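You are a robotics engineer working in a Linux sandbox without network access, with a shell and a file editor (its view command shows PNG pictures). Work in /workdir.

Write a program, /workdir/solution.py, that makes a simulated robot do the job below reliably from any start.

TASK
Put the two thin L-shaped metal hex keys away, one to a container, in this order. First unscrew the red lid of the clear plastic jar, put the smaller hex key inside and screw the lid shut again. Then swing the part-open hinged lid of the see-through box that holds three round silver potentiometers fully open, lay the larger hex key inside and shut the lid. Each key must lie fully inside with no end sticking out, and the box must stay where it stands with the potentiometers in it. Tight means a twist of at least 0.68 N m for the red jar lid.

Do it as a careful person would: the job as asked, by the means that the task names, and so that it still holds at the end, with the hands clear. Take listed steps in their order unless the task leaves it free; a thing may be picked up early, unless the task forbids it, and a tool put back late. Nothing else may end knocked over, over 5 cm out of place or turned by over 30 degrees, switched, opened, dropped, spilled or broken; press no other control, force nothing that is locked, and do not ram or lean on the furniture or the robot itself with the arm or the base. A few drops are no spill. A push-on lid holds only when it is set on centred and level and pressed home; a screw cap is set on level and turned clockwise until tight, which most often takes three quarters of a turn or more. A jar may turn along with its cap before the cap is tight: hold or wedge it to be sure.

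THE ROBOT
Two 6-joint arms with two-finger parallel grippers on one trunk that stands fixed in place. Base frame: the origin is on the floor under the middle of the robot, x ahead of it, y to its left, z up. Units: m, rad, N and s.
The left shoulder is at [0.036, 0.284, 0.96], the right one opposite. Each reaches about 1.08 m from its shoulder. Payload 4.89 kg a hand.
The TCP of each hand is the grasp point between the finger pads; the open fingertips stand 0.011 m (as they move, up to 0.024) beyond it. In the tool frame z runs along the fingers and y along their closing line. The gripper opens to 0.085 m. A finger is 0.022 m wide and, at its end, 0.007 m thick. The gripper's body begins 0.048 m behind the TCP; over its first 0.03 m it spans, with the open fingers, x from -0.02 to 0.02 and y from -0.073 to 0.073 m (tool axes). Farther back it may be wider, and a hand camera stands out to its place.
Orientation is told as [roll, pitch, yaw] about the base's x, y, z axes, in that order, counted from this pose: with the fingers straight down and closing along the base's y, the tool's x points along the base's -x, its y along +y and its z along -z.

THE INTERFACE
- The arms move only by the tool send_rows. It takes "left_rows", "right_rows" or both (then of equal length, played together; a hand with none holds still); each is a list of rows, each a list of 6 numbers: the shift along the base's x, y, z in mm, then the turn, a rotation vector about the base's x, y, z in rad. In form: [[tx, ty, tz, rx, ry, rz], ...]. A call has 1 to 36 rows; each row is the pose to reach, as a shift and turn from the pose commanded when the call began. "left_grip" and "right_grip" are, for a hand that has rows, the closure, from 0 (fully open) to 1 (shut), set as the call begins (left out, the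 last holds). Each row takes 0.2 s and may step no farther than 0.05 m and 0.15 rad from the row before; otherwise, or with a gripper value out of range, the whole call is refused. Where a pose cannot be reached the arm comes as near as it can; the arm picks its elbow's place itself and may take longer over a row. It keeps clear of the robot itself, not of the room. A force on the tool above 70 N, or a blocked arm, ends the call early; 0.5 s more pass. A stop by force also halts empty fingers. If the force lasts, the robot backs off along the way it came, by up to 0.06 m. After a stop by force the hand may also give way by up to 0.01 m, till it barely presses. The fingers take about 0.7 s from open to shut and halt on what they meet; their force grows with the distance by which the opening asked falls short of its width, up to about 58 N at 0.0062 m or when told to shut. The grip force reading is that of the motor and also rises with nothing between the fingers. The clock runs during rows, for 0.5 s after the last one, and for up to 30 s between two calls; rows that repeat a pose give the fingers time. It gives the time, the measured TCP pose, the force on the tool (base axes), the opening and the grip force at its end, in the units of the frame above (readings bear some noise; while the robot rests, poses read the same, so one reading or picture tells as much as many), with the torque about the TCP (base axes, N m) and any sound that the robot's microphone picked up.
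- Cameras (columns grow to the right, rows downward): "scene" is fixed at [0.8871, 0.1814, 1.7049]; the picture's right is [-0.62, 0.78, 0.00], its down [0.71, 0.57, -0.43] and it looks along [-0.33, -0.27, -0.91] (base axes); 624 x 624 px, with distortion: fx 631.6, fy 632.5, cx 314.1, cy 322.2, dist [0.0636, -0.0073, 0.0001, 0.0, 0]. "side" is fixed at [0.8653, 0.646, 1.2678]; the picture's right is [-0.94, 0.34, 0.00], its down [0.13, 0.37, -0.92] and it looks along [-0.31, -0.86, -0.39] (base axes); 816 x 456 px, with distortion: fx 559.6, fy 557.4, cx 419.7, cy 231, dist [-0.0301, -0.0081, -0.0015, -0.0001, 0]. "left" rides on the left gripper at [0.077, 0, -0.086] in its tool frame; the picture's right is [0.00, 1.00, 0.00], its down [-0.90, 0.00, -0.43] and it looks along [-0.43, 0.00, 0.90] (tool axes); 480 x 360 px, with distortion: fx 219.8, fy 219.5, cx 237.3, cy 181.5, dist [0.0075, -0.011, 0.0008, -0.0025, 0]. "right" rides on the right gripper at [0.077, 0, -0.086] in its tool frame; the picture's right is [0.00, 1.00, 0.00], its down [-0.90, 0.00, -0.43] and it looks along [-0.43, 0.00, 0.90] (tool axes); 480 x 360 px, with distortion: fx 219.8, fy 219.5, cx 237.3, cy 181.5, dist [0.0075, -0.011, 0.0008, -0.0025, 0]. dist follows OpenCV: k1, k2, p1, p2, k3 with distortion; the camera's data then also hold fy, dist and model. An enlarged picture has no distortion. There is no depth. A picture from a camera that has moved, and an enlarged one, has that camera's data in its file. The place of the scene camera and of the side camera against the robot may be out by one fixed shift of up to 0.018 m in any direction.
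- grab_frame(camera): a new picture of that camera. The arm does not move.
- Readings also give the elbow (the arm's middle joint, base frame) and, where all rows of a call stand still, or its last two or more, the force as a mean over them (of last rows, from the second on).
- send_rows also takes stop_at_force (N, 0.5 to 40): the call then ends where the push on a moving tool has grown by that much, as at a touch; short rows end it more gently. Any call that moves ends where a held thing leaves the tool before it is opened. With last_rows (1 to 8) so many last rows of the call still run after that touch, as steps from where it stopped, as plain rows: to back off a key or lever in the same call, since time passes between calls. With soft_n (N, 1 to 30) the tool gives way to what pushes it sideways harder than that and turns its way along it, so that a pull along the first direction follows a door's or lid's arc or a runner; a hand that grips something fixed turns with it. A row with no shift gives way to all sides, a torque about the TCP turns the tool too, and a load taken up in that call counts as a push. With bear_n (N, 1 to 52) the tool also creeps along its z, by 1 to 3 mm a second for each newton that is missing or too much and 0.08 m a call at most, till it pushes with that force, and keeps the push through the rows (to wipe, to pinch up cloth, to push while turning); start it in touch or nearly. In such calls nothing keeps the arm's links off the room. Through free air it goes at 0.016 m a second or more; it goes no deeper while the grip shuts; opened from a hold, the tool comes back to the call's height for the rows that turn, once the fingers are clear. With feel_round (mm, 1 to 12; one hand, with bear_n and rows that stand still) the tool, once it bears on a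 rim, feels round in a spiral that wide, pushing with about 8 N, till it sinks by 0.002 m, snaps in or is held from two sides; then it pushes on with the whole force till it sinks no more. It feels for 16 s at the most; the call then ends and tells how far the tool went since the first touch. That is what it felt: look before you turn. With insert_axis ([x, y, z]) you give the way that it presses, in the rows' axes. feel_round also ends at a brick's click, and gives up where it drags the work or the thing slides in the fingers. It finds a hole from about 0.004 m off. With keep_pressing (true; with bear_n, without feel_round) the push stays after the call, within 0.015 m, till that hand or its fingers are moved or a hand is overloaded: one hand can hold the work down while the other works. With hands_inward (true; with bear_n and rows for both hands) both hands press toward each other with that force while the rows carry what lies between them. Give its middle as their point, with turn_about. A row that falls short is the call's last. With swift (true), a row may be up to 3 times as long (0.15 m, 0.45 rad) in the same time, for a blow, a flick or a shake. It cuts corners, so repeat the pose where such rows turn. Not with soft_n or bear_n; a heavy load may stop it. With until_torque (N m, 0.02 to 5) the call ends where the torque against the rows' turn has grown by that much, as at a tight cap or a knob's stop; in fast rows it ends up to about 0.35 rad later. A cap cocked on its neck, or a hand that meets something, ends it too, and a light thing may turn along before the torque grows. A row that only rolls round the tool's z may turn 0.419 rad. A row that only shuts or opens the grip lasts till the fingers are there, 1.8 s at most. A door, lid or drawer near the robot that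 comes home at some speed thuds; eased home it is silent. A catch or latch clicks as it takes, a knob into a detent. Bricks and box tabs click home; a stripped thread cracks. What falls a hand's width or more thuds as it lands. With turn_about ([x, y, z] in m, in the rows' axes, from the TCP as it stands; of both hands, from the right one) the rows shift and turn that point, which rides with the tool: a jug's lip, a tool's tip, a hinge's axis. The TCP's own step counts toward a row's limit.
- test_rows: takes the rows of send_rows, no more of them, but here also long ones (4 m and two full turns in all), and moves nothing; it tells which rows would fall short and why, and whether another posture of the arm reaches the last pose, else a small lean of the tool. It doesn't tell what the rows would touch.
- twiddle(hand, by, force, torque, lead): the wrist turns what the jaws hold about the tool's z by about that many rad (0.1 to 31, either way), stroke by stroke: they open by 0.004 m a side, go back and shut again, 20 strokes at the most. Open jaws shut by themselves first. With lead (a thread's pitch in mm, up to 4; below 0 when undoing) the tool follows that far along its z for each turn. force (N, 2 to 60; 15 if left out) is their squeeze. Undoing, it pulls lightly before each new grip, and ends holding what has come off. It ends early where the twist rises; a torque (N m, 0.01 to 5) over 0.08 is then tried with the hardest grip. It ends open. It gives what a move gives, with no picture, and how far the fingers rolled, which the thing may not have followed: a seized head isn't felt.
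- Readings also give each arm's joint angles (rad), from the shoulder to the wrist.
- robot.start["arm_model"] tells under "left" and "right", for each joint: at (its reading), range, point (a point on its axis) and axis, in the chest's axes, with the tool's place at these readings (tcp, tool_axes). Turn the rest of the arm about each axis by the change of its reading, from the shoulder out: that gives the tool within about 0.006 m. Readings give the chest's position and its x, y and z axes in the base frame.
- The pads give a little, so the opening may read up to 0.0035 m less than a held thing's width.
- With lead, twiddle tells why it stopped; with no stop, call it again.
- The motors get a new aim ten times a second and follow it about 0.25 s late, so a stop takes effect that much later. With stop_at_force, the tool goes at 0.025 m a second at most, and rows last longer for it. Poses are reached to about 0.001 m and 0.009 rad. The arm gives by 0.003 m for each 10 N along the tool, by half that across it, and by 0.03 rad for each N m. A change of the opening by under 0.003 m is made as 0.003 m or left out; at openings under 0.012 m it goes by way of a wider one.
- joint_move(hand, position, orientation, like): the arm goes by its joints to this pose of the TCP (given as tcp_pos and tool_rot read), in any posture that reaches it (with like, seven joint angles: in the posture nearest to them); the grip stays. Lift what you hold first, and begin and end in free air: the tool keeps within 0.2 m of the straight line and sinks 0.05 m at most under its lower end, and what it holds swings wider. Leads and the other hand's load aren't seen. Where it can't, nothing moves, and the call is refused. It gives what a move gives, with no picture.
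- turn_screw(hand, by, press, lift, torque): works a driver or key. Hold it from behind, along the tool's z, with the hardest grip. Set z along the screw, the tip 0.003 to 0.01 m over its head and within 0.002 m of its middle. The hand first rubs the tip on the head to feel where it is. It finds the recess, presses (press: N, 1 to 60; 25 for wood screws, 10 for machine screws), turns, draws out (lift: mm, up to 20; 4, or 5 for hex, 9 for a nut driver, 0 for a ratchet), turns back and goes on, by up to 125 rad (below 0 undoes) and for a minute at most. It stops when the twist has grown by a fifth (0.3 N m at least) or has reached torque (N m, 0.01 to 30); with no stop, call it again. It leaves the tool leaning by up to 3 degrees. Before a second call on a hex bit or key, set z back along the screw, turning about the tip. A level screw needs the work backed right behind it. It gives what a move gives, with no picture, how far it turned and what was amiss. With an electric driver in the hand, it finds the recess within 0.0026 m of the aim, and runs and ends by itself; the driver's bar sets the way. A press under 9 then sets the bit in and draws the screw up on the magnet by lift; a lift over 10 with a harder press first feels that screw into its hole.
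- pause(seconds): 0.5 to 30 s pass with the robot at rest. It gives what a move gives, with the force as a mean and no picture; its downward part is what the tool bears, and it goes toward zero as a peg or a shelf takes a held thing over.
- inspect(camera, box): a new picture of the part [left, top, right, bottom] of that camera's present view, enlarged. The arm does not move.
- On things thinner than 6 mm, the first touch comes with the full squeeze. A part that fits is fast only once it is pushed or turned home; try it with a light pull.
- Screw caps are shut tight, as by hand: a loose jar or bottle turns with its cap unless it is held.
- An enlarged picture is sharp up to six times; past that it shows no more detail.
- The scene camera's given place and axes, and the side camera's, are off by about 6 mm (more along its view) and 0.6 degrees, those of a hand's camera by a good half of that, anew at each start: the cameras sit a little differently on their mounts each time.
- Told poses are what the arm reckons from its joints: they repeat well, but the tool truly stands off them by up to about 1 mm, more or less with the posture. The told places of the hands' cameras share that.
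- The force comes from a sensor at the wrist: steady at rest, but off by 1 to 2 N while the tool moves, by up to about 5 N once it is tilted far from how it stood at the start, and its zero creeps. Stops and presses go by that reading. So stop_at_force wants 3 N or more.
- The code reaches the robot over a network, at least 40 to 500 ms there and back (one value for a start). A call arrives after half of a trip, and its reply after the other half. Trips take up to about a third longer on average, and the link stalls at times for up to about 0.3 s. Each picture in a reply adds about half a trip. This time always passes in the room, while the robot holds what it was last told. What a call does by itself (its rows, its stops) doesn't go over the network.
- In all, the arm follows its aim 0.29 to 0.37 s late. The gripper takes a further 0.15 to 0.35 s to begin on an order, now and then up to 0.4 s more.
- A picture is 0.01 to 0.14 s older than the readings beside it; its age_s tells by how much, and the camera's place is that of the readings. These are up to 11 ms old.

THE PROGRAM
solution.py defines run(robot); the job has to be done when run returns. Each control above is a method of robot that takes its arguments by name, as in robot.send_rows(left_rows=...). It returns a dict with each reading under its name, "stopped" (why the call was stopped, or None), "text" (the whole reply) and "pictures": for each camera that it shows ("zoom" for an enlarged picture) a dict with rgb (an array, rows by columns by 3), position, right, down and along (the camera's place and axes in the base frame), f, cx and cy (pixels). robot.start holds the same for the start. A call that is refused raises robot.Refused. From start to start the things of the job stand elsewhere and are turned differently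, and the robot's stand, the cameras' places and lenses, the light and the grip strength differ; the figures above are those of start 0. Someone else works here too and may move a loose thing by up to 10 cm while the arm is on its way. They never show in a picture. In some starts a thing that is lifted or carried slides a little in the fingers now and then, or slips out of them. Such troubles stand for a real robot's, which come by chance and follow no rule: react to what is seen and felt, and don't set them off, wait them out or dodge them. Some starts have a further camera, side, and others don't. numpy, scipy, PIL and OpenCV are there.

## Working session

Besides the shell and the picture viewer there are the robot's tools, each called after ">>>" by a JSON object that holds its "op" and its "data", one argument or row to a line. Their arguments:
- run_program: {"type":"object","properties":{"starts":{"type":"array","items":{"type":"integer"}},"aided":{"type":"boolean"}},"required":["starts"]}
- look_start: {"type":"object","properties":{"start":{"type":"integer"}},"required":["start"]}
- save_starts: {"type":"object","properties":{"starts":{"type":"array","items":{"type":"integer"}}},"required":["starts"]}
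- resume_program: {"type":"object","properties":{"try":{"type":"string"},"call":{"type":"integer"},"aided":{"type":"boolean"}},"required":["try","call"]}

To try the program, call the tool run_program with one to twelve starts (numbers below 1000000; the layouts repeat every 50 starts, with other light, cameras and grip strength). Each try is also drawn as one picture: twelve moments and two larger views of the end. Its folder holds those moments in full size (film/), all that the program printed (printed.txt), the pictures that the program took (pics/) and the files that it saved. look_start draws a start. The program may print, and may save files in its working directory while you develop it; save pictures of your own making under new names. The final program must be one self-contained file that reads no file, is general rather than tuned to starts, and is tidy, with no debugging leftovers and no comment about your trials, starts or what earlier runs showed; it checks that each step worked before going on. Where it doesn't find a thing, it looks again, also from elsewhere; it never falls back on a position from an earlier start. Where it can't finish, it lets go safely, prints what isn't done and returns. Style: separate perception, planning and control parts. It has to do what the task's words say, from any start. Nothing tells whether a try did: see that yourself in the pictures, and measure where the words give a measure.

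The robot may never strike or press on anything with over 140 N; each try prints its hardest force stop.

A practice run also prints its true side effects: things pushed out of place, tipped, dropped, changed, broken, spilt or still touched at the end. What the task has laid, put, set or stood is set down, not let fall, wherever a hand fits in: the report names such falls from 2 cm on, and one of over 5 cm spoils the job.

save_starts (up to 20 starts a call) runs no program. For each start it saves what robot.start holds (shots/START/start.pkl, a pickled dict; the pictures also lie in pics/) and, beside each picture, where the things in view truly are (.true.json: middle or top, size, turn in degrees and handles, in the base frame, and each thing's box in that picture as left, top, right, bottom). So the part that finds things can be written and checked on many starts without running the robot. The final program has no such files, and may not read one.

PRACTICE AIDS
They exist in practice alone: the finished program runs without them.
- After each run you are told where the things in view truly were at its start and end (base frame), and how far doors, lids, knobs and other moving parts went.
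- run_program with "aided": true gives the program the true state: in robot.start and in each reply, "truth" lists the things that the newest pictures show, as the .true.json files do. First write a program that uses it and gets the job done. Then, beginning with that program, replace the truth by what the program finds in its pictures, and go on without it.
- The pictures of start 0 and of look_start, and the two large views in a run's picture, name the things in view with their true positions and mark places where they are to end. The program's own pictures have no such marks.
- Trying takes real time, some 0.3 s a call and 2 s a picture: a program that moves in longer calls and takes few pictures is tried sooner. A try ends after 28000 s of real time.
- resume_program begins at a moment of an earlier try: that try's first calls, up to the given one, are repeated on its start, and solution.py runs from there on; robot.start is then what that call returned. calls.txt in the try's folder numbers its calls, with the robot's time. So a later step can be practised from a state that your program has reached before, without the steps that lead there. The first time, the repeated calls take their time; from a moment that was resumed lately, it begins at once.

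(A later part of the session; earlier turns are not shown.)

```bash
cd /workdir && cat src/60_job.py
```

```text
# ======================================================================================
# The job
# ======================================================================================

class Job:
    """The steps of the job. Each has a check that looks at how things stand, and is taken until that check passes."""
    TRIES, SEARCHES = 15, 3

    def __init__(self, rig, ground):
        self.layout = Layout(ground)
        self.mover = Mover(rig, self.layout)
        self.look = Lookout(rig, self.mover, self.layout)
        self.twist, self.flap_pushes, self.flap_level = 0.0, 0, math.inf

    # ---- Laying things down ----

    def leave_load(self, arm, floor):
        """Notes that what the hand carried lies below it now, on a floor of that height."""
        load, key, arm.load = arm.load, arm.load.key, None
        if key:
            place, axes = arm.pose.times(key.pose)
            level = Pose(lift(place, floor + key.size.thick / 2), about_z(bearing(axes[:, 0])))
            self.layout.keys[key.size] = key._replace(pose=level)
        elif load is LID_LOAD:
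            self.layout.lid = lift(arm.pose.p, floor + LID_HEIGHT)
        else:
            self.layout.jar = lift(arm.pose.p, floor)

    def lay_down(self, arm, pose, floor):
        self.mover.go(arm, pose.shifted(0.015 * UP))
        set_down(arm, pose)
        self.leave_load(arm, floor)
        arm.nudge(0.035 * UP, step=0.01)

    def lay_aside(self, arm, taker):
        """Lays the load on a free spot where the taker can get at it."""
        layout, relief, key = self.layout, self.mover.relief(), arm.load.key
        pose = plan_handover(arm, key, taker, relief) if key else plan_lid_rest(arm, relief, layout.jar)
        self.lay_down(arm, pose, layout.ground.height)

    # ---- The jar ----

    def hold_jar(self):
        layout, mover = self.layout, self.mover
        hold = plan_hold(mover.arms, mover.relief('jar'), layout.jar)
        holder = hold.holder
        mover.flip(holder, hold.ready(layout.jar))
        holder.set_opening(FULL_OPENING)
        self.look.mind_the_jar(holder)
        mover.go(holder, hold.holding(layout.jar).backed(RUN_UP))
        seen = self.look.eyes.glance(holder, JAR, layout.jar)
        print('holder sees', seen and (1000 * (seen.centre - layout.jar)).round(1))  #dev
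        aside = heading(hold.way + math.pi / 2)
        if seen is None or apart(seen.centre, layout.jar) > 0.02 or abs(dot(seen.centre - layout.jar, aside)) > 0.008:
            raise Trouble('the jar is not where it was')
        layout.jar = layout.jar + aside * dot(seen.centre - layout.jar, aside)
        holder.move(hold.holding(layout.jar).backed(RUN_UP))
        if holder.move(hold.holding(layout.jar), 0.005, stop_at_force=5.0):
            raise Trouble('the hand met something on its way to the jar')
        grip_across(holder, 2 * JAR_RADIUS, 'jar')
        self.look.jar()
        return hold

    def reach_for(self, top, arm, grip):
        """Brings the open fingers down about the lid or the jar's neck, after a last look at it."""
        arm.set_opening(FULL_OPENING)
        self.mover.go(arm, grip.shifted(0.035 * UP))
        if self.look.seems_moved(arm, top):
            raise Trouble('the jar or its lid is not where it was')
        come_down(arm, grip)

    def take_lid(self, arm, yaw):
        """Picks the loose lid up from the bench, with the hand turned to about that yaw."""
        self.look.loose_lid()
        cost, grip = plan_lid_grip(arm, self.mover.relief('lid'), self.layout.lid, yaw)
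        if np.isinf(cost):
            raise Trouble('the hand finds no room at the jar lid')
        self.reach_for(self.layout.lid, arm, grip)
        grip_across(arm, 2 * LID_RADIUS, 'jar lid')
        self.layout.lid = None
        lift_off(arm, LID_LOAD)

    def put_jar_back(self):
        """Takes a jar that somebody has put in an awkward place back to where it stood at first."""
        layout = self.layout
        self.look.jar()
        foot = layout.jar
        arm, grip = plan_jar_grip(self.mover.arms, self.mover.relief('jar'), foot, layout.jar_home)
        self.reach_for(layout.jar_top, arm, grip)
        load = Load('jar', grip_across(arm, 2 * RING_RADIUS, 'jar', 0.012), grip.local(circle(foot, JAR_RADIUS)))
        layout.jar, layout.lid = None, None if layout.jar_covered else layout.lid
        lift_off(arm, load)
        self.lay_down(arm, grip.shifted(layout.jar_home - foot), layout.ground.height)
        self.look.jar()

    def jar_is_open(self):
        self.look.jar()
        return not self.layout.jar_covered

    def open_jar(self):
        hold = self.hold_jar()
        self.reach_for(self.layout.lid, hold.turner, hold.turning(self.layout.lid, 0.0))
        unscrew(hold.turner)
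        self.layout.lid = None
        lift_off(hold.turner, LID_LOAD)
        self.lay_aside(hold.turner, hold.turner)
        self.mover.unflip(hold.holder)

    def jar_is_shut(self):
        self.look.jar()
        return self.layout.jar_covered and self.twist > TIGHTEN_TO

    def shut_jar(self):
        layout, mover = self.layout, self.mover
        if layout.jar_covered:
            self.open_jar()
        hold = self.hold_jar()
        turner, seat = hold.turner, hold.turning(layout.jar + (SHUT_JAR_HEIGHT + 0.003) * UP, 1.0)
        self.take_lid(turner, bearing(-seat.R[:, 0]))
        mover.go(turner, seat.shifted(0.024 * UP))
        seat_lid(turner, seat.p[2])
        turner.load, layout.lid = None, seat.p
        screw_on(turner, seat)
        self.twist = tighten(turner)
        turner.set_opening(FULL_OPENING)
        turner.nudge(0.04 * UP, step=0.01)
        mover.unflip(hold.holder)

    # ---- The keys ----

    def takers(self, place):
        """The arms that reach down from straight above a place, the nearest first."""
        arms = sorted(self.mover.arms, key=lambda arm: apart(arm.chain.base, place))
        return [arm for arm in arms if arm.chain.solve(Pose(place + 0.13 * UP, hand_axes(0.0)))[0][2] > 0.45] or arms[:1]

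    def last_look(self, grasp, key):
        """The grasp of a level key, set right by a look from just above it."""
        grasp.arm.set_opening(grasp.opening)
        self.mover.go(grasp.arm, at_level(grasp.arm, grasp.pose, grasp.pose.p[2] + 2 * HOVER))
        seen = self.look.eyes.glance(grasp.arm, KeySight(key.size), key.middle)
        print('hover look', seen and (1000 * length(seen.line() - key.line()).max()).round(1), round(grasp.cost, 2))  #dev
        if seen and seen.is_like(key, 0.006):
            return grasp._replace(pose=grasp.pose.shifted((seen.middle - key.middle) / 2))
        self.layout.doubted.append(key)
        if not self.look.key(key.size).is_like(key, 0.006):
            raise Trouble(f'the {key.size.name} does not lie as it seemed to')
        return grasp

    def hover(self, arm, pose, opening):
        if abs(arm.opening - opening) > 0.002:
            arm.set_opening(opening)
        self.mover.go(arm, pose.shifted(HOVER * UP))

    def pinch(self, grasp, key, floor):
        if key.is_level:
            grasp = self.last_look(grasp, key)
        self.hover(grasp.arm, grasp.pose, grasp.opening)
        self.layout.doubted.append(key)
        set_tips_down(grasp.arm, grasp.pose, floor, 0.0005)
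        load = grip_key(grasp)
        self.layout.doubted.clear()
        del self.layout.keys[key.size]
        lift_off(grasp.arm, load)

    def push_clear(self, key, floor, relief):
        self.layout.doubted.append(key)
        arm, pose, shift = plan_shove(self.mover.arms, relief, key, floor)
        self.hover(arm, pose, 0.0)
        shove(arm, pose, floor, shift)
        self.layout.keys[key.size] = key._replace(pose=key.pose.shifted(shift / 3))

    def pick_up(self, key, takers):
        """Pinches the key, by a taker if that is not much harder, and tells the arm.

        If the key cannot be taken as it lies, the lid is taken away from it or it gets a push, and None is told.
        """
        layout, line = self.layout, key.line()
        near_lid = layout.lid_is_loose and apart(line, layout.lid).min() < LID_RADIUS + 0.02
        on_lid = near_lid and line[:, 2].min() > layout.lid[2] - 0.005
        floor = layout.lid[2] if on_lid else layout.ground.height
        relief = self.mover.relief(key.size, 'lid') if on_lid else self.mover.relief(key.size)
        in_the_open = relief.room(lift(line, floor), MARGINS[-1]) > 0
        on_edge = not on_lid and (near_lid or in_the_open) and np.ptp(line[:, 2]) > 0.012
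        grasps = [] if on_edge else plan_grasps(self.mover.arms, relief, key, floor)
        self.look.mind_the_jar(self.look.eyes.arm)
        if grasps:
            grasp = min(grasps, key=lambda grasp: grasp.cost + 1.5 * (grasp.arm not in takers))
            self.pinch(grasp, key, floor)
            return grasp.arm
        print('clearing', near_lid, on_lid, in_the_open, on_edge)  #dev
        if near_lid and not on_lid:
            arm = self.takers(layout.lid)[0]
            self.take_lid(arm, 0.0)
            self.lay_aside(arm, arm)
        else:
            self.push_clear(key, floor, relief)
        return None

    def fetch_key(self, size, container):
        """Gets the key, level, into a hand that reaches the container, which has just been looked into; tells the arm."""
        takers, snapshot = self.takers(container), self.look.eyes.latest
        for _ in range(5):
            key = self.look.key(size)
            if snapshot:
                self.look.note_empty(key, container, snapshot)
            arm, snapshot = self.pick_up(key, takers), None
            if key.is_level and arm in takers:
                return arm
            if arm:
                self.lay_aside(arm, takers[0])
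        raise Trouble(f'the {size.name} does not come to lie within reach')

    def key_is_in(self, size, holds, level):
        """Has the key come to lie in a container, which holds it at about that level over the bench?"""
        if size not in self.look.while_empty or self.look.key_is_near_its_place(size):
            return False
        area = self.look.change_in_container(size).area(holds, self.layout.ground.height + level)
        print('changed', round(1e6 * area))  #dev
        if area > 8e-5:
            self.layout.keys.pop(size, None)
            return True
        was_let_in = size not in self.layout.keys
        return was_let_in and not self.look.key_is_anywhere(size)

    def small_key_is_stowed(self):
        return self.key_is_in(SMALL_KEY, self.layout.in_jar, JAR_FLOOR)

    def stow_small_key(self):
        """The key goes by way of the lid's top, where the fingers get a hold of it that is fit for the high way."""
        layout, mover = self.layout, self.mover
        self.look.loose_lid()
        self.look.jar()
        arm = self.fetch_key(SMALL_KEY, layout.jar)
        lay, grasp = plan_regrip(arm, arm.load.key, mover.relief('lid'), layout.lid)
        self.lay_down(arm, lay, layout.lid[2])
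        arm.set_opening(grasp.opening)
        self.look.mind_the_jar(arm)
        mover.go(arm, grasp.pose.backed(HOVER))
        take_by_the_end(grasp)
        del layout.keys[SMALL_KEY]
        poses = plan_into_jar(arm, mover.relief(), grasp.held, layout.jar)
        mover.go(arm, poses[0])
        if self.look.seems_moved(arm, layout.jar_top):
            raise Trouble('the jar has been moved')
        let_in(arm, poses)

    def large_key_is_stowed(self):
        return self.key_is_in(LARGE_KEY, self.layout.in_box, POT_HEIGHT)

    def stow_large_key(self):
        layout, mover = self.layout, self.mover
        self.look.box()
        arm = self.fetch_key(LARGE_KEY, layout.box.pose.p)
        poses = plan_into_box(arm, mover.relief(), arm.load.key, layout.box)
        mover.go(arm, poses[0])
        let_in(arm, poses)

    # ---- The box ----

    def push_flap(self, arm, poses):
        arm.set_opening(0.0)
        self.mover.go(arm, poses[0])
        if arm.follow(poses[1:]):
            raise Trouble('the hand met something at the lid of the box')

    def box_is_open(self):
        self.look.box()
        print('flap', round(math.degrees(self.layout.box.angle), 1))  #dev
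        return self.flap_pushes > 0 and self.layout.box.angle > FLAP_OPEN - radians(6)

    def open_box(self):
        layout, mover = self.layout, self.mover
        beyond = radians(1.5) * min(self.flap_pushes, 3)
        self.push_flap(*plan_flap_opening(mover.arms, mover.relief('flap'), layout.box, beyond))
        self.flap_pushes += 1
        layout.box = layout.box._replace(angle=FLAP_OPEN)

    def box_is_shut(self):
        self.look.box()
        print('flap', round(math.degrees(self.layout.box.angle), 1))  #dev
        return self.flap_level < BOX_HEIGHT + 0.0055 and self.layout.box.angle < radians(9)

    def shut_box(self):
        layout, mover = self.layout, self.mover
        arm, poses = plan_flap_closing(mover.arms, mover.relief('flap'), layout.box)
        self.push_flap(arm, poses)
        arm.touch_down(0.02, 5.0)
        self.flap_level = arm.pose.apply([PAD_HALF_WIDTH, 0, fingertip(0)])[2] - layout.ground.height
        print('pressed at', self.flap_level)  #dev
        arm.nudge(0.04 * UP, step=0.01)
        layout.box = layout.box._replace(angle=0.0)

    # ---- Taking the steps ----

    def free_hand(self, arm, on_the_spot):
        """Lays down what the hand carries, or notes where it was lost, and draws the hand back from the bench."""
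        bench = self.layout.ground.height
        if arm.load:
            arm.rest()
            if arm.holds_load and not on_the_spot and arm.load.name != 'jar':
                return self.lay_aside(arm, arm)
            if arm.holds_load:
                arm.touch_down(arm.pose.p[2] - bench)
            self.leave_load(arm, bench)
        if arm.pose.p[2] < bench + 0.11:
            if arm.opening > 0.001:
                arm.set_opening(min(arm.opening + 0.012, FULL_OPENING))
            arm.move(arm.pose.backed(0.04), 0.01)

    def recover(self):
        """Brings both arms into a state from which any step can begin."""
        for on_the_spot in (False, False, True):
            try:
                for arm in self.mover.free_arms:
                    self.free_hand(arm, on_the_spot)
                for arm in self.mover.arms:
                    if arm.flipped:
                        self.mover.unflip(arm)
                return
            except Trouble as trouble:
                print(f'Trouble in freeing the hands: {trouble}.')

    def achieve(self, name, is_done, act):
        searches = 0
        for count in range(self.TRIES + 1):
            try:
                if is_done():
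                    print(f'Done: {name}.')
                    return True
                if count in (3, 6) and self.layout.jar_is_away:
                    self.put_jar_back()
                elif count < self.TRIES:
                    act()
            except (Trouble, ValueError) as trouble:
                print(f'Trouble with "{name}": {trouble}.')
                self.recover()
                searches += isinstance(trouble, Missing)
                if searches == self.SEARCHES:
                    break
        return False

    def run(self):
        steps = [('find the things', lambda: len(self.layout.keys) == 2, self.look.everything),
                 ('open the jar', self.jar_is_open, self.open_jar),
                 ('put the small key into the jar', self.small_key_is_stowed, self.stow_small_key),
                 ('screw the jar shut', self.jar_is_shut, self.shut_jar),
                 ('open the box', self.box_is_open, self.open_box),
                 ('lay the large key into the box', self.large_key_is_stowed, self.stow_large_key),
                 ('shut the box', self.box_is_shut, self.shut_box)]
        while steps and self.achieve(*steps[0]):
            steps.pop(0)
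        if steps:
            print('Not done:', ', '.join(name for name, _, _ in steps))
        self.achieve('draw the hands back', lambda: all(map(self.mover.parked, self.mover.arms)), self.mover.park)


def run(robot):
    rig = Rig(robot)
    try:
        ground = survey(rig)
    except Trouble as trouble:
        print(f'Nothing is done: {trouble}.')
        return
    Job(rig, ground).run()
```

```bash
cd /workdir && cat src/50_lookout.py
```

```text
# ======================================================================================
# Looking: perception and control together
# ======================================================================================

def survey(rig):
    """Shows the bench to the hands' cameras from high up, corrects all cameras by it, and gives the ground."""
    for arm in rig.arms.values():
        arm.set_opening(0.02)
        arm.follow(thinned(sweep(arm, park_pose(arm)), 0.04))
    scene, views = rig.picture('scene'), []
    for arm in rig.arms.values():
        for pose in survey_poses(arm):
            arm.follow(thinned(sweep(arm, pose), 0.04))
            views.append(rig.picture(arm.side))
        arm.follow(thinned(sweep(arm, park_pose(arm)), 0.04))
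    corrections, height = calibrate(views, scene, guess_bench_height(*views[:2]))
    rig.corrections.update(corrections)
    return Ground([views[first:first + 2] for first in (0, 3, 5, 8)], height)


class Snapshot(NamedTuple):
    """A close view of a place, and how the hand stood for it."""
    view: View
    target: np.ndarray
    reach: float
    pose: Pose
    opening: float


class Overview(NamedTuple):
    """The fixed camera's views of the bench, and where a key lies in them."""
    views: list
    key: Key


class Eyes:
    """Takes the views: wide ones of the tiles that cover the front of the bench, and close ones of a place."""
    TILE_REACH, TILE_PITCH = 0.18, 0.18

    # Where the hand stands for a view, from the target and in its own axes.
    CLOSE, FAR = (-0.06, 0.0, -0.125), (-0.06, 0.0, -0.24)
    SLANTED = (-0.07, 0.09, -0.11), (0.02, 0.0, -0.11), (-0.07, -0.09, -0.11)

    def __init__(self, rig, mover, layout):
        self.rig, self.mover, self.layout = rig, mover, layout
        row = lift(np.column_stack([np.zeros(5), self.TILE_PITCH * (np.arange(5) - 2.3)]), layout.ground.height)
        self.tiles = row + np.outer(0.15 - layout.ground.inset(row), heading(0.0))
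        self.arm, self.latest = None, None

    def _face(self, target, offset, swing=0.0):
        """Takes a hand to where its camera has a good view of the target; tells which arm, or None."""
        relief, options = self.mover.relief(), []
        for arm in self.mover.free_arms:
            cost, pose = plan_vantage(arm, relief, target, offset, swing)
            options.append((cost + 3 * apart(target, arm.chain.base) + 0.4 * self.mover.parked(arm), arm, pose))
        cost, arm, pose = min(options, key=lambda option: option[0])
        if np.isinf(cost):
            return None
        self.mover.go(arm, pose)
        return arm

    def scene_views(self):
        self.mover.park()
        return [(tile, self.rig.close_up('scene', tile, self.TILE_REACH)) for tile in self.tiles]

    def hand_views(self):
        arms = ((tile, self._face(tile, self.FAR)) for tile in self.tiles)
        return [(tile, self.rig.close_up(arm.side, tile, self.TILE_REACH)) for tile, arm in arms if arm]

    def slanted_views(self, target):
        arms = (self._face(target, offset) for offset in self.SLANTED)
        return [self.rig.close_up(arm.side, target, 0.09) for arm in arms if arm]

    def changes_since(self, scene_views):
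        pairs = [(old, new) for (_, old), (_, new) in zip(scene_views, self.scene_views())]
        sheet = Sheet(self.tiles.min(0) - self.TILE_REACH, self.tiles.max(0) + self.TILE_REACH, 0.0007)
        return Change(pairs, sheet, self.layout.ground.height)

    def change_since(self, snapshot):
        """Takes the snapshot once more, and tells what has changed."""
        arm = self.rig.arms[snapshot.view.camera]
        self.mover.go(arm, snapshot.pose)
        arm.set_opening(snapshot.opening)
        pair = snapshot.view, self.rig.close_up(arm.side, snapshot.target, snapshot.reach)
        return Change([pair], Sheet.around(snapshot.target, 0.15, 0.0005), snapshot.target[2])

    def spots(self, sight, views):
        """The likeliest places of a thing, by wide views."""
        found = [spot for middle, view in views
                 for spot in sight.spot(view, Sheet.around(middle, self.TILE_REACH, 0.001), self.layout)]
        places = [place for _, place in sorted(found, key=lambda spot: -spot[0])]
        return [place for count, place in enumerate(places)
                if all(apart(place, other) > 0.015 for other in places[:count])][:3]

    def glance(self, arm, sight, place):
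        """What the hand's camera shows at a place from where the hand is."""
        place = lift(place, self.layout.ground.height)
        target = place + sight.height * UP
        view = self.rig.close_up(arm.side, target, sight.reach)
        self.arm, self.latest = arm, Snapshot(view, target, sight.reach, arm.pose, arm.opening)
        return sight.measure(view, place, self.layout)

    def scene_glance(self, sight, place):
        self.mover.park()
        return sight.measure(self.rig.close_up('scene', place + sight.height * UP, sight.reach), place, self.layout)

    def finds(self, sight, places, swing=0.0):
        """The thing, each time that a close view of one of the places shows it."""
        for place in places:
            arm = self._face(lift(place, self.layout.ground.height + sight.height), self.CLOSE, swing)
            found = arm and self.glance(arm, sight, place)
            if found:
                yield found

    def finds_near(self, sight, place):
        """Looks at the place, and then round about it."""
        yield from self.finds(sight, [place])
        if self.arm:
            wide = self.rig.close_up(self.arm.side, place, self.TILE_REACH)
            yield from self.finds(sight, self.spots(sight, [(place, wide)])[:2])

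    def finds_all_over(self, sight):
        """Searches the bench with the fixed camera, and then with the hands'."""
        for views, swing in ((self.scene_views, 1.2), (self.hand_views, -1.2)):
            yield from self.finds(sight, self.spots(sight, views()), swing)
        self.layout.doubted.clear()
        raise Missing(f'the {sight.name} is not to be seen')


class KeySearch:
    """One search for a key that has been seen before, and that may have been dropped, pushed or put elsewhere."""

    def __init__(self, eyes, before):
        self.eyes, self.layout, self.before = eyes, eyes.layout, before
        self.sight, self.known = KeySight(before.key.size), eyes.layout.keys.get(before.key.size)

    def _change(self):
        return self.eyes.changes_since(self.before.views)

    def _is_credible(self, key):
        """Once a key has left its place, it is none of the things that lie as they did before."""
        if self.known and key.is_like(self.known, 0.006):
            return True
        print('find', round(float(key.score), 2), key.middle.round(3), self._change.covers(key))  #dev
        return self._change.covers(key) or not self._change.covers(self.before.key)

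    def _changed_places(self):
        """The other places where something has come or gone, outside the containers; the nearest come first."""
        places = [place for place in self._change.places()
                  if not self.layout.encloses(place) and apart(place, self.before.key.middle) > 0.008]
        print('changed places', np.round(places, 3)[..., :2].tolist())  #dev
        return sorted(places, key=lambda place: apart(place, (self.known or self.before.key).middle))[:3]

    def _level(self, places):
        return next(filter(self._is_credible, self.eyes.finds(self.sight, places)), None)

    def _askew(self, place):
        """Looks from three sides for the key near a place, where it may stand on edge, lean or hang on something."""
        layout, foot = self.layout, lift(place, self.layout.ground.height)
        height = 0.025 + (JAR_HEIGHT if apart(foot, layout.jar) < 2 * JAR_RADIUS else BOX_HEIGHT)
        views = self.eyes.slanted_views(foot + height / 2 * UP)
        level = filter(None, (self.sight.measure(view, foot, layout) for view in views))
        for key, other in itertools.combinations(level, 2):
            if key.is_like(other, 0.004) and self._is_credible(key):
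                return key
        least = 0.27 if layout.open_bench(circle(foot, 0.04)).all() else 0.35
        key = find_key_askew(views, self._change, self.sight.size, foot, height, least) if len(views) > 1 else None
        print('askew', self.sight.name, foot.round(4).tolist(), round(height, 3), key and key.middle.round(3))  #dev
        return None if key is None or layout.encloses(key.line()) or layout.doubts(key) > 1 else key

    def near(self):
        """The key near the place where it is thought to be, or level where something has changed, or None."""
        found = self.known and (self._level([self.known.middle]) or self._level(self._changed_places()))
        if self.known and (not found or self.layout.doubts(found)):
            return self._askew((found or self.known).middle) or found
        return found

    def anywhere(self):
        return (self.near() or next(filter(None, map(self._askew, self._changed_places())), None)
                or next(filter(self._is_credible, self.eyes.finds_all_over(self.sight))))


class Lookout:
    """Finds the things of the job and keeps the layout up to date."""

    def __init__(self, rig, mover, layout):
        self.rig, self.layout, self.eyes = rig, layout, Eyes(rig, mover, layout)
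        self.while_empty, self.before = {}, {}

    def _find(self, sight, last):
        near = () if last is None else self.eyes.finds_near(sight, last)
        return next(itertools.chain(near, self.eyes.finds_all_over(sight)))

    def _first_find(self, sight, scene_views):
        """The first key at its likeliest places that is clear to see, or else the best one."""
        finds = []
        for key in self.eyes.finds(sight, self.eyes.spots(sight, scene_views)):
            finds.append(key)
            print('first find', round(float(key.score), 2), key.middle.round(3)) if key.score <= 0.45 else 0  #dev
            if key.score > 0.45:
                break
        return max(finds, key=lambda key: key.score) if finds else self._find(sight, None)

    def everything(self):
        views = self.eyes.scene_views()
        jar, box = (next(iter(self.eyes.spots(sight, views)), None) for sight in (JAR, BOX))
        for place, radius in ((jar, 0.06), (box, 0.08)):
            if place is not None:
                self.layout.ground.strike(place, radius)
        self.jar(jar)
        self.layout.jar_home = self.layout.jar
        self.box(box)
        for size in (LARGE_KEY, SMALL_KEY):
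            self.layout.keys[size] = self._first_find(KeySight(size), views)
            self.before[size] = Overview(views, self.layout.keys[size])

    def jar(self, guess=None):
        layout = self.layout
        centre, covered = self._find(JAR, guess if layout.jar is None else layout.jar)
        layout.jar = lift(centre, layout.ground.height)
        layout.lid = centre if covered else None if layout.jar_covered else layout.lid

    def loose_lid(self):
        self.layout.lid = self._find(LOOSE_LID, self.layout.lid).centre

    def box(self, guess=None):
        """Where the hand's camera shows the flap other than it was left, the fixed camera has a say as well."""
        layout, known = self.layout, self.layout.box
        box = layout.box = self._find(BOX, known.pose.p if known else guess)
        if known and abs(box.angle - known.angle) > radians(6):
            other = self.eyes.scene_glance(BOX, box.pose.p) or box
            print('second opinion', np.degrees([known.angle, box.angle, other.angle]).round())  #dev
            layout.box = box._replace(angle=min(box.angle, other.angle, key=lambda angle: abs(angle - known.angle)))

    def key(self, size):
        self.layout.keys[size] = KeySearch(self.eyes, self.before[size]).anywhere()
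        return self.layout.keys[size]

    def key_is_near_its_place(self, size):
        found = KeySearch(self.eyes, self.before[size]).near()
        if found:
            self.layout.keys[size] = found
        return bool(found)

    def key_is_anywhere(self, size):
        try:
            return bool(self.key(size))
        except Missing:
            return False

    def seems_moved(self, arm, top):
        """A quick look at the lid or the jar's ring, through the hand's camera or else through the fixed one."""
        verdicts = (still_there(self.rig.close_up(camera, top, JAR.reach), top) for camera in (arm.side, 'scene'))
        return next((not there for there in verdicts if there is not None), False)

    def mind_the_jar(self, arm):
        """Makes sure, before a hand goes low, that nobody has put the jar into its way."""
        before = self.layout.jar
        if self.seems_moved(arm, self.layout.jar_top):
            print('jar seems moved')  #dev
            self.jar()
            if apart(before, self.layout.jar) > 0.004:
                raise Trouble('the jar has been moved')

    def note_empty(self, key, container, snapshot):
        """Keeps views of how things stand before the key goes into its container, for as long as that stays put."""
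        first = self.while_empty.get(key.size)
        if first is None or (key.is_level and apart(first[0], container) > 0.0025):
            self.while_empty[key.size] = container, snapshot
            if key.is_level:
                self.before[key.size] = Overview(self.eyes.scene_views(), key)

    def change_in_container(self, size):
        return self.eyes.change_since(self.while_empty[size][1])
```

```bash
cd /workdir && cat src/33_keyplans.py src/32_layout.py
```

```text
# ======================================================================================
# Planning: taking a key and letting it go
# ======================================================================================

class Grasp(NamedTuple):
    """The hand's pose at a key that lies still, and that key in the tool frame once it is pinched."""
    cost: float
    arm: object
    pose: Pose
    opening: float
    held: Key


def margin_cost(margin):
    return np.where(margin > 0, 0.005 / np.maximum(margin, MARGINS[0]), np.inf)


def misses_fingers(points, thick, opening):
    """Do these points of a key, in the tool frame, keep clear of the places where the fingertips come down?"""
    beside, across, beyond = np.abs(points).T
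    return ((beside > PAD_HALF_WIDTH + thick / 2 + 0.0035)
            | (abs(across - (opening + PAD_THICKNESS) / 2) > (PAD_THICKNESS + thick) / 2 + 0.0015)
            | (beyond > fingertip(opening) + thick / 2 + 0.002)).all()


def tips_at(spot, axes, floor, opening):
    """The pose in which the fingertips' lowest edge reaches past a spot of a key, as far as the floor allows."""
    lowest = axes @ [-PAD_HALF_WIDTH * np.sign(axes[2, 0].round(3)), 0, fingertip(opening)]
    return Pose(lift(spot, max(floor, spot[2] - 0.006)) - lowest, axes)


def grips(key, floor, opening):
    """(cost, pose, key in the tool frame) of each way to pinch one arm of a key, as deep as the floor allows.

    The hand may lean along that arm, and it may stand askew, as the key turns into line when the fingers shut.
    """
    thick, line, middle = key.size.thick, key.line(), key.middle
    limbs = (0.0, key.size.long), (key.side * KEY_BEND, key.size.short)
    leans, skews = np.radians([0, 8, -8, 16, -16, 24, -24, 32, -32]), np.radians([0, 12, -12, 24, -24])
    for (angle, reach), lean, skew, flip in itertools.product(limbs, leans, skews, (0, math.pi)):
        way = key.pose.R @ heading(angle)
        axes = hand_axes(bearing(way) + skew + flip, lean, bearing(way) + skew)
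        for station in np.arange(0.01, reach - 0.002, 0.004):
            contact = key.pose.p + station * way
            pose = tips_at(contact, axes, floor, thick)
            in_line = Pose(contact + about_z(skew) @ (key.pose.p - contact), about_z(skew) @ key.pose.R)
            held = key._replace(pose=pose.inverse().times(in_line))
            if misses_fingers(pose.local(line), thick, opening) and misses_fingers(held.line(), thick, thick + 0.007):
                overhang = max(0.0, station + PAD_HALF_WIDTH / 2 - reach)
                yield ((lean != 0) + 2 * abs(lean) + 4 * abs(skew) + 40 * apart(contact, middle) + 150 * overhang
                       + abs(way[2]), pose, held)


def plan_grasps(arms, relief, key, floor):
    """The grasps of a key that are free and within reach.

    Those cost more that would pinch something else as well or swing the key against it, and so do those in which
    the fingertips come to stand on what the key leans on.
    """
    grasps = []
    for opening, shallow, extra in [(0.02, 0.0, 0.0), (0.013, 0.0, 0.6)] + [(0.016, 0.008, 1.5)] * (not key.is_level):
        costs, poses, helds = zip(*grips(key, floor, opening))
        lines = np.array([pose.apply(held.line()) for pose, held in zip(poses, helds)])
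        swing = length(lines - key.line()).max(-1) * (relief.room(lines, MARGINS[0]) < 0)
        poses, skin = stack(poses), hand_points(opening)
        pinches_more = relief.room(poses.shifted(shallow * UP).apply(hand_points(key.size.thick)), MARGINS[0]) < 0
        for arm in arms:
            margin = np.minimum(*(margin_of(arm, relief, poses.shifted(rise * UP), skin) for rise in (shallow, HOVER)))
            total = costs + margin_cost(margin) + extra + 3 * pinches_more + 2 * apart(poses.p, arm.chain.base)
            grasps += [Grasp(total[index] + 400 * swing[index], arm, poses.pick(index), opening, helds[index])
                       for index in np.flatnonzero((margin > 0) & (swing < 0.01))]
    return grasps


def plan_shove(arms, relief, key, floor):
    """(arm, pose, shift): shut fingertips come down beside a key and push it into the open, or else push it over."""
    line, skin, options = key.line(), hand_points(0.0), []
    with_key = Relief(relief.ground, np.vstack([relief.posts, key_posts(key)]))
    stances = list(itertools.product(line[::-2], np.radians(np.arange(-180, 180, 30)), np.radians([0, 20, 40])))
    at_key = stack([tips_at(spot, hand_axes(yaw, lean), floor, 0.0) for spot, yaw, lean in stances])
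    spots, _, leans = map(np.array, zip(*stances))
    for arm, way in itertools.product(arms, heading(np.radians(np.arange(0, 360, 30)))):
        track = line + np.linspace(0.005, 0.03, 6)[:, None, None] * way
        if relief.room(track, 0.0).min() < 0 or relief.ground.inset(track).min() < 0.02:
            continue
        poses = at_key.shifted(-0.02 * way)
        margin = np.min([margin_of(arm, with_key, poses.shifted(rise * UP), skin) for rise in (0.0, HOVER)]
                        + [margin_of(arm, relief, at_key.shifted(on * way), skin) for on in (0.0, 0.022)], 0)
        aim = (60 * abs(np.cross(spots - key.middle, way)[:, 2]) if key.is_level else
               200 * (line[:, 2].max() - spots[:, 2]) - 4 * abs(dot(way, key.pose.R[:, 2])))
        cost = margin_cost(margin) + leans + aim + sum(relief.room(track[-1], gap) < 0 for gap in MARGINS)
        options.append((cost.min(), arm, poses.pick(cost.argmin()), 0.042 * way))
    cost, *plan = min(options, key=lambda option: option[0], default=[np.inf])
    if np.isinf(cost):
        raise Trouble(f'no hand gets at the {key.size.name}')
    return plan


def plan_handover(arm, held, taker, relief):
    """The pose in which the arm lays the held key on a free spot, turned so that the taker can get at it."""
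    skin, now = hand_points(0.02), arm.pose.times(held.pose)
    spins = np.radians(sorted(range(-180, 180, 20), key=abs))
    lay = stack([Pose(about_z(spin) @ (arm.pose.p - now.p), about_z(spin) @ arm.pose.R) for spin in spins])
    lay = lay.shifted(-lay.apply(np.vstack([skin, held.line()]))[0, :, 2].min() * UP)
    ways = spins + bearing(now.R[:, 0])
    take = Pose(0.02 * heading(ways) + fingertip(0) * UP, np.array([hand_axes(way) for way in ways]))
    for spot in free_spots(relief, now.p, 0.055):
        angles = taker.chain.solve(take.shifted(spot + 0.08 * UP))[0]
        handy = (angles[:, 2] > 0.45) & (abs(angles[:, 5]) < 2.4)
        for hand, poses in ((arm, lay), (arm, lay.shifted(2 * HOVER * UP)), (taker, take)):
            if handy.any():
                handy &= margin_of(hand, relief, poses.shifted(spot), skin) == MARGINS[-1]
        if handy.any():
            return lay.pick(handy.argmax()).shifted(spot)
    raise Trouble(f'no free place to lay the {held.size.name} down')


def plan_regrip(arm, held, relief, lid):
    """(pose, grasp): the pose that lays the key on the lid with its long arm sticking out, and a deep grasp of that end.

    Fingers that stand on the bench get hold of a key by their very tips; beside the lid they can reach past it.
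    """
    size, opening, options = held.size, 0.016, []
    for way, lean, flip in itertools.product(np.radians(np.arange(-180, 180, 15)), np.radians([40, 32]), (0, math.pi)):
        key = Pose(lid + 0.015 * heading(way) + size.thick / 2 * UP, about_z(way))
        axes = hand_axes(way + flip, lean, way + math.pi)
        end, edge = key.apply([size.long, 0, 0]), lid + LID_RADIUS * heading(way)
        outward, fingers = axes[:, 0] * np.sign(dot(axes[:, 0], heading(way))), axes[:, 2]
        pose = Pose(end - 0.007 * outward, axes).backed(fingertip(size.thick) + 0.0015 - dot(edge - end, fingers))
        lay = key.times(held.pose.inverse())
        poses = stack([lay, lay.shifted(HOVER * UP), pose, pose.backed(HOVER), pose.shifted(HOVER * UP)])
        cost = (margin_cost(margin_of(arm, relief, poses, hand_points(opening)).min()) - 3 * lean
                + 0.2 * (length(turn_vector(lay.R @ arm.pose.R.T)) + length(turn_vector(axes @ lay.R.T)))
                + 4 * math.exp(-relief.ground.inset(end) / 0.04))
        options.append((lay, Grasp(cost, arm, pose, opening, held._replace(pose=pose.inverse().times(key)))))
    lay, grasp = min(options, key=lambda option: option[1].cost)
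    if np.isinf(grasp.cost):
        raise Trouble(f'the {arm.side} hand finds no room at the jar lid')
    return lay, grasp


def release_opening(size):
    return size.thick + 0.006


def plan_into_jar(arm, relief, held, foot):
    """Poses that bring the held key over the jar, through its neck, and on until the knuckles near the rim."""
    options = []
    for yaw in np.radians(np.arange(-180, 180, 15)):
        axes = hand_axes(yaw)
        points = held.line() @ axes.T
        middle, radius = cv2.minEnclosingCircle(np.float32(1000 * points[:, :2]))
        middle, radius = lift(middle, 0.0) / 1000, radius / 1000 + held.size.thick / 2
        swerve = middle * min(1.0, (JAR_RADIUS - 0.006 - radius) / (length(middle) + 1e-6))
        over = foot - middle + (JAR_HEIGHT + 0.016 - min(points[:, 2].min(), -fingertip(0))) * UP
        through = foot - middle + (RING_HEIGHT - 0.008 + fingertip(0)) * UP
        deep = foot - middle + swerve + (JAR_HEIGHT - 0.042 + fingertip(0)) * UP
        poses = [Pose(place, axes) for place in (over, through, deep)]
        hand = hand_points(arm.opening)
        margin = margin_of(arm, relief, stack(poses), hand[hand[:, 2] < -0.06]).min()
        options.append((margin_cost(margin) + 0.3 * length(turn_vector(axes @ arm.pose.R.T)), poses))
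    cost, poses = min(options, key=lambda option: option[0])
    if np.isinf(cost):
        raise Trouble(f'the {arm.side} hand does not get into the jar')
    return poses


def plan_into_box(arm, relief, held, box):
    """Poses that bring the held key, level, over the box, and as low between its walls and knobs as the fingers fit."""
    key_points, hand = held.line(), hand_points(release_opening(held.size))
    fingers, thick = hand[hand[:, 2] > -0.035], held.size.thick
    options = list(itertools.product(np.radians(np.arange(-180, 180, 10)), np.radians([0, 10, -10])))
    axes = np.array([about_z(yaw) @ held.pose.R.T @ turn([0, tilt, 0]) for yaw, tilt in options])
    shifts = Sheet(-0.6 * BOX_HALF, 0.6 * BOX_HALF, 0.002).points(0.0).reshape(-1, 3)
    poses = Pose((box.pose.apply(shifts)[:, None] - axes @ held.middle).reshape(-1, 3), np.tile(axes, (len(shifts), 1, 1)))
    cost = np.tile(5 * abs(np.array(options)[:, 1]), len(shifts))
    clear = np.max([margin * (relief.room(lift(poses.apply(key_points), box.pose.p[2] + SHAFT_HEIGHT + margin), margin) > 0.002)
                    for margin in thick / 2 + np.array([0.002, 0.0035, 0.005])], 0)
    inside = (abs(box.pose.local(poses.apply(key_points))[..., :2]) < BOX_HALF).all((1, 2)) & (clear > 0)
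    poses, cost = poses.pick(inside), (cost - 300 * clear)[inside]
    floor = box.pose.p[2] + BOX_WALL + thick
    rise = np.max([-relief.room(poses.apply(fingers), MARGINS[0]), -relief.room(poses.apply(key_points), thick),
                   floor - poses.apply(key_points)[..., 2].min(-1)], 0)
    poses, cost = poses.shifted(rise[:, None] * UP), cost + 100 * rise
    for index in np.argsort(cost)[:1000]:
        deep = poses.pick(index)
        over = deep.shifted((box.pose.p[2] + BOX_HEIGHT + 0.009 - deep.apply(np.vstack([key_points, fingers]))[:, 2].min()) * UP)
        if margin_of(arm, relief, stack([over, deep]), hand[hand[:, 2] <= -0.035]).all():
            return [over, deep]
    raise Trouble(f'the {arm.side} hand does not get into the box')
class Layout:
    """Where the things of the job stand, as last seen: the jar's foot, the top of its lid, the box and the keys."""

    def __init__(self, ground):
        self.ground = ground
        self.jar, self.lid, self.box, self.keys = None, None, None, {}
        self.jar_home, self.doubted = None, []

    @property
    def jar_covered(self):
        return self.lid is not None and self.lid[2] > self.ground.height + JAR_HEIGHT

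    @property
    def lid_is_loose(self):
        return self.lid is not None and not self.jar_covered

    @property
    def jar_top(self):
        """The middle of the red edge that shows: the lid's, or else the ring's."""
        return self.lid if self.jar_covered else self.jar + RING_HEIGHT * UP

    @property
    def jar_is_away(self):
        return self.jar_home is not None and self.jar is not None and apart(self.jar, self.jar_home) > 0.02

    def doubts(self, key):
        """How often a key that was seen just so has failed to be there."""
        return sum(key.is_like(other, 0.012) for other in self.doubted)

    def in_jar(self, points):
        return self.jar is not None and (apart(points, self.jar) < JAR_RADIUS) & (points[..., 2] < self.jar[2] + JAR_HEIGHT)

    def in_box(self, points):
        return self.box is not None and (abs(self.box.pose.local(points)) < (*BOX_HALF, BOX_HEIGHT)).all(-1)

    def encloses(self, points):
        return np.all(self.in_jar(points) | self.in_box(points))

    def open_bench(self, points):
        """Which points lie on the bench, outside the containers and the clutter."""
        free = (self.ground.inset(points) > -0.005) & (self.ground.tops[self.ground.sheet.index(points)] == 0)
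        return free & np.logical_not(self.in_jar(points) | self.in_box(points))

    def _jar_posts(self):
        wall = (JAR_RADIUS - NECK_RADIUS) / 2
        return post_rows(circle(self.jar + JAR_HEIGHT * UP, NECK_RADIUS + wall, 90), wall)

    def _box_posts(self, flap):
        pose, angle, pots = self.box
        corners = (BOX_HALF - BOX_WALL / 2) * np.array([(-1, -1), (1, -1), (1, 1), (-1, 1), (-1, -1)])
        posts = [post_rows(pose.apply(along_line(lift(corners, BOX_HEIGHT), 0.002)), BOX_WALL / 2),
                 post_rows(pose.apply(np.vstack([pots, pots + TERMINALS]) + POT_HEIGHT * UP), POT_RADIUS),
                 post_rows(pose.apply(pots + SHAFT_HEIGHT * UP), SHAFT_RADIUS)]
        for radius in np.arange(0, FLAP_LENGTH + FLAP_TAB, 0.003) if flap else ():
            half = np.array([0, BOX_HALF[1] if radius < FLAP_LENGTH + 0.002 else TAB_HALF, 0])
            middle = flap_point(angle, radius) + 0.002 * UP
            posts.append(post_rows(pose.apply(along_line([middle - half, middle + half], 0.003)), 0.002))
        return np.vstack(posts)

    def posts(self, without=()):
        """Posts for all known things but those named: 'jar', 'lid', 'flap' or a key's size."""
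        posts = [np.zeros((0, 4))]
        if self.jar is not None and 'jar' not in without:
            posts.append(self._jar_posts())
        if self.lid is not None and ('jar' if self.jar_covered else 'lid') not in without:
            posts.append(post_rows(self.lid, LID_RADIUS))
        if self.box is not None:
            posts.append(self._box_posts('flap' not in without))
        return np.vstack(posts + [key_posts(key) for size, key in self.keys.items() if size not in without])

    def relief(self, without=(), arms=()):
        return Relief(self.ground, np.vstack([self.posts(without)] + [arm_posts(arm) for arm in arms]))


def free_spots(relief, near, clearance):
    """Places on the bare bench with that much room about them: those with more room and near by come first."""
    ground = relief.ground
    spots = ground.sheet.points(ground.height)
    free = ground.bare & (ground.inset(spots) > 0) & (relief.room(spots[..., None, :], MARGINS[0]) > 0)
    room = ndimage.distance_transform_edt(free)[::3, ::3] * ground.sheet.cell
    spots, room = spots[::3, ::3][room > clearance], room[room > clearance]
    return spots[np.argsort(apart(spots, near) - 3 * np.minimum(room, clearance + 0.035))]
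```

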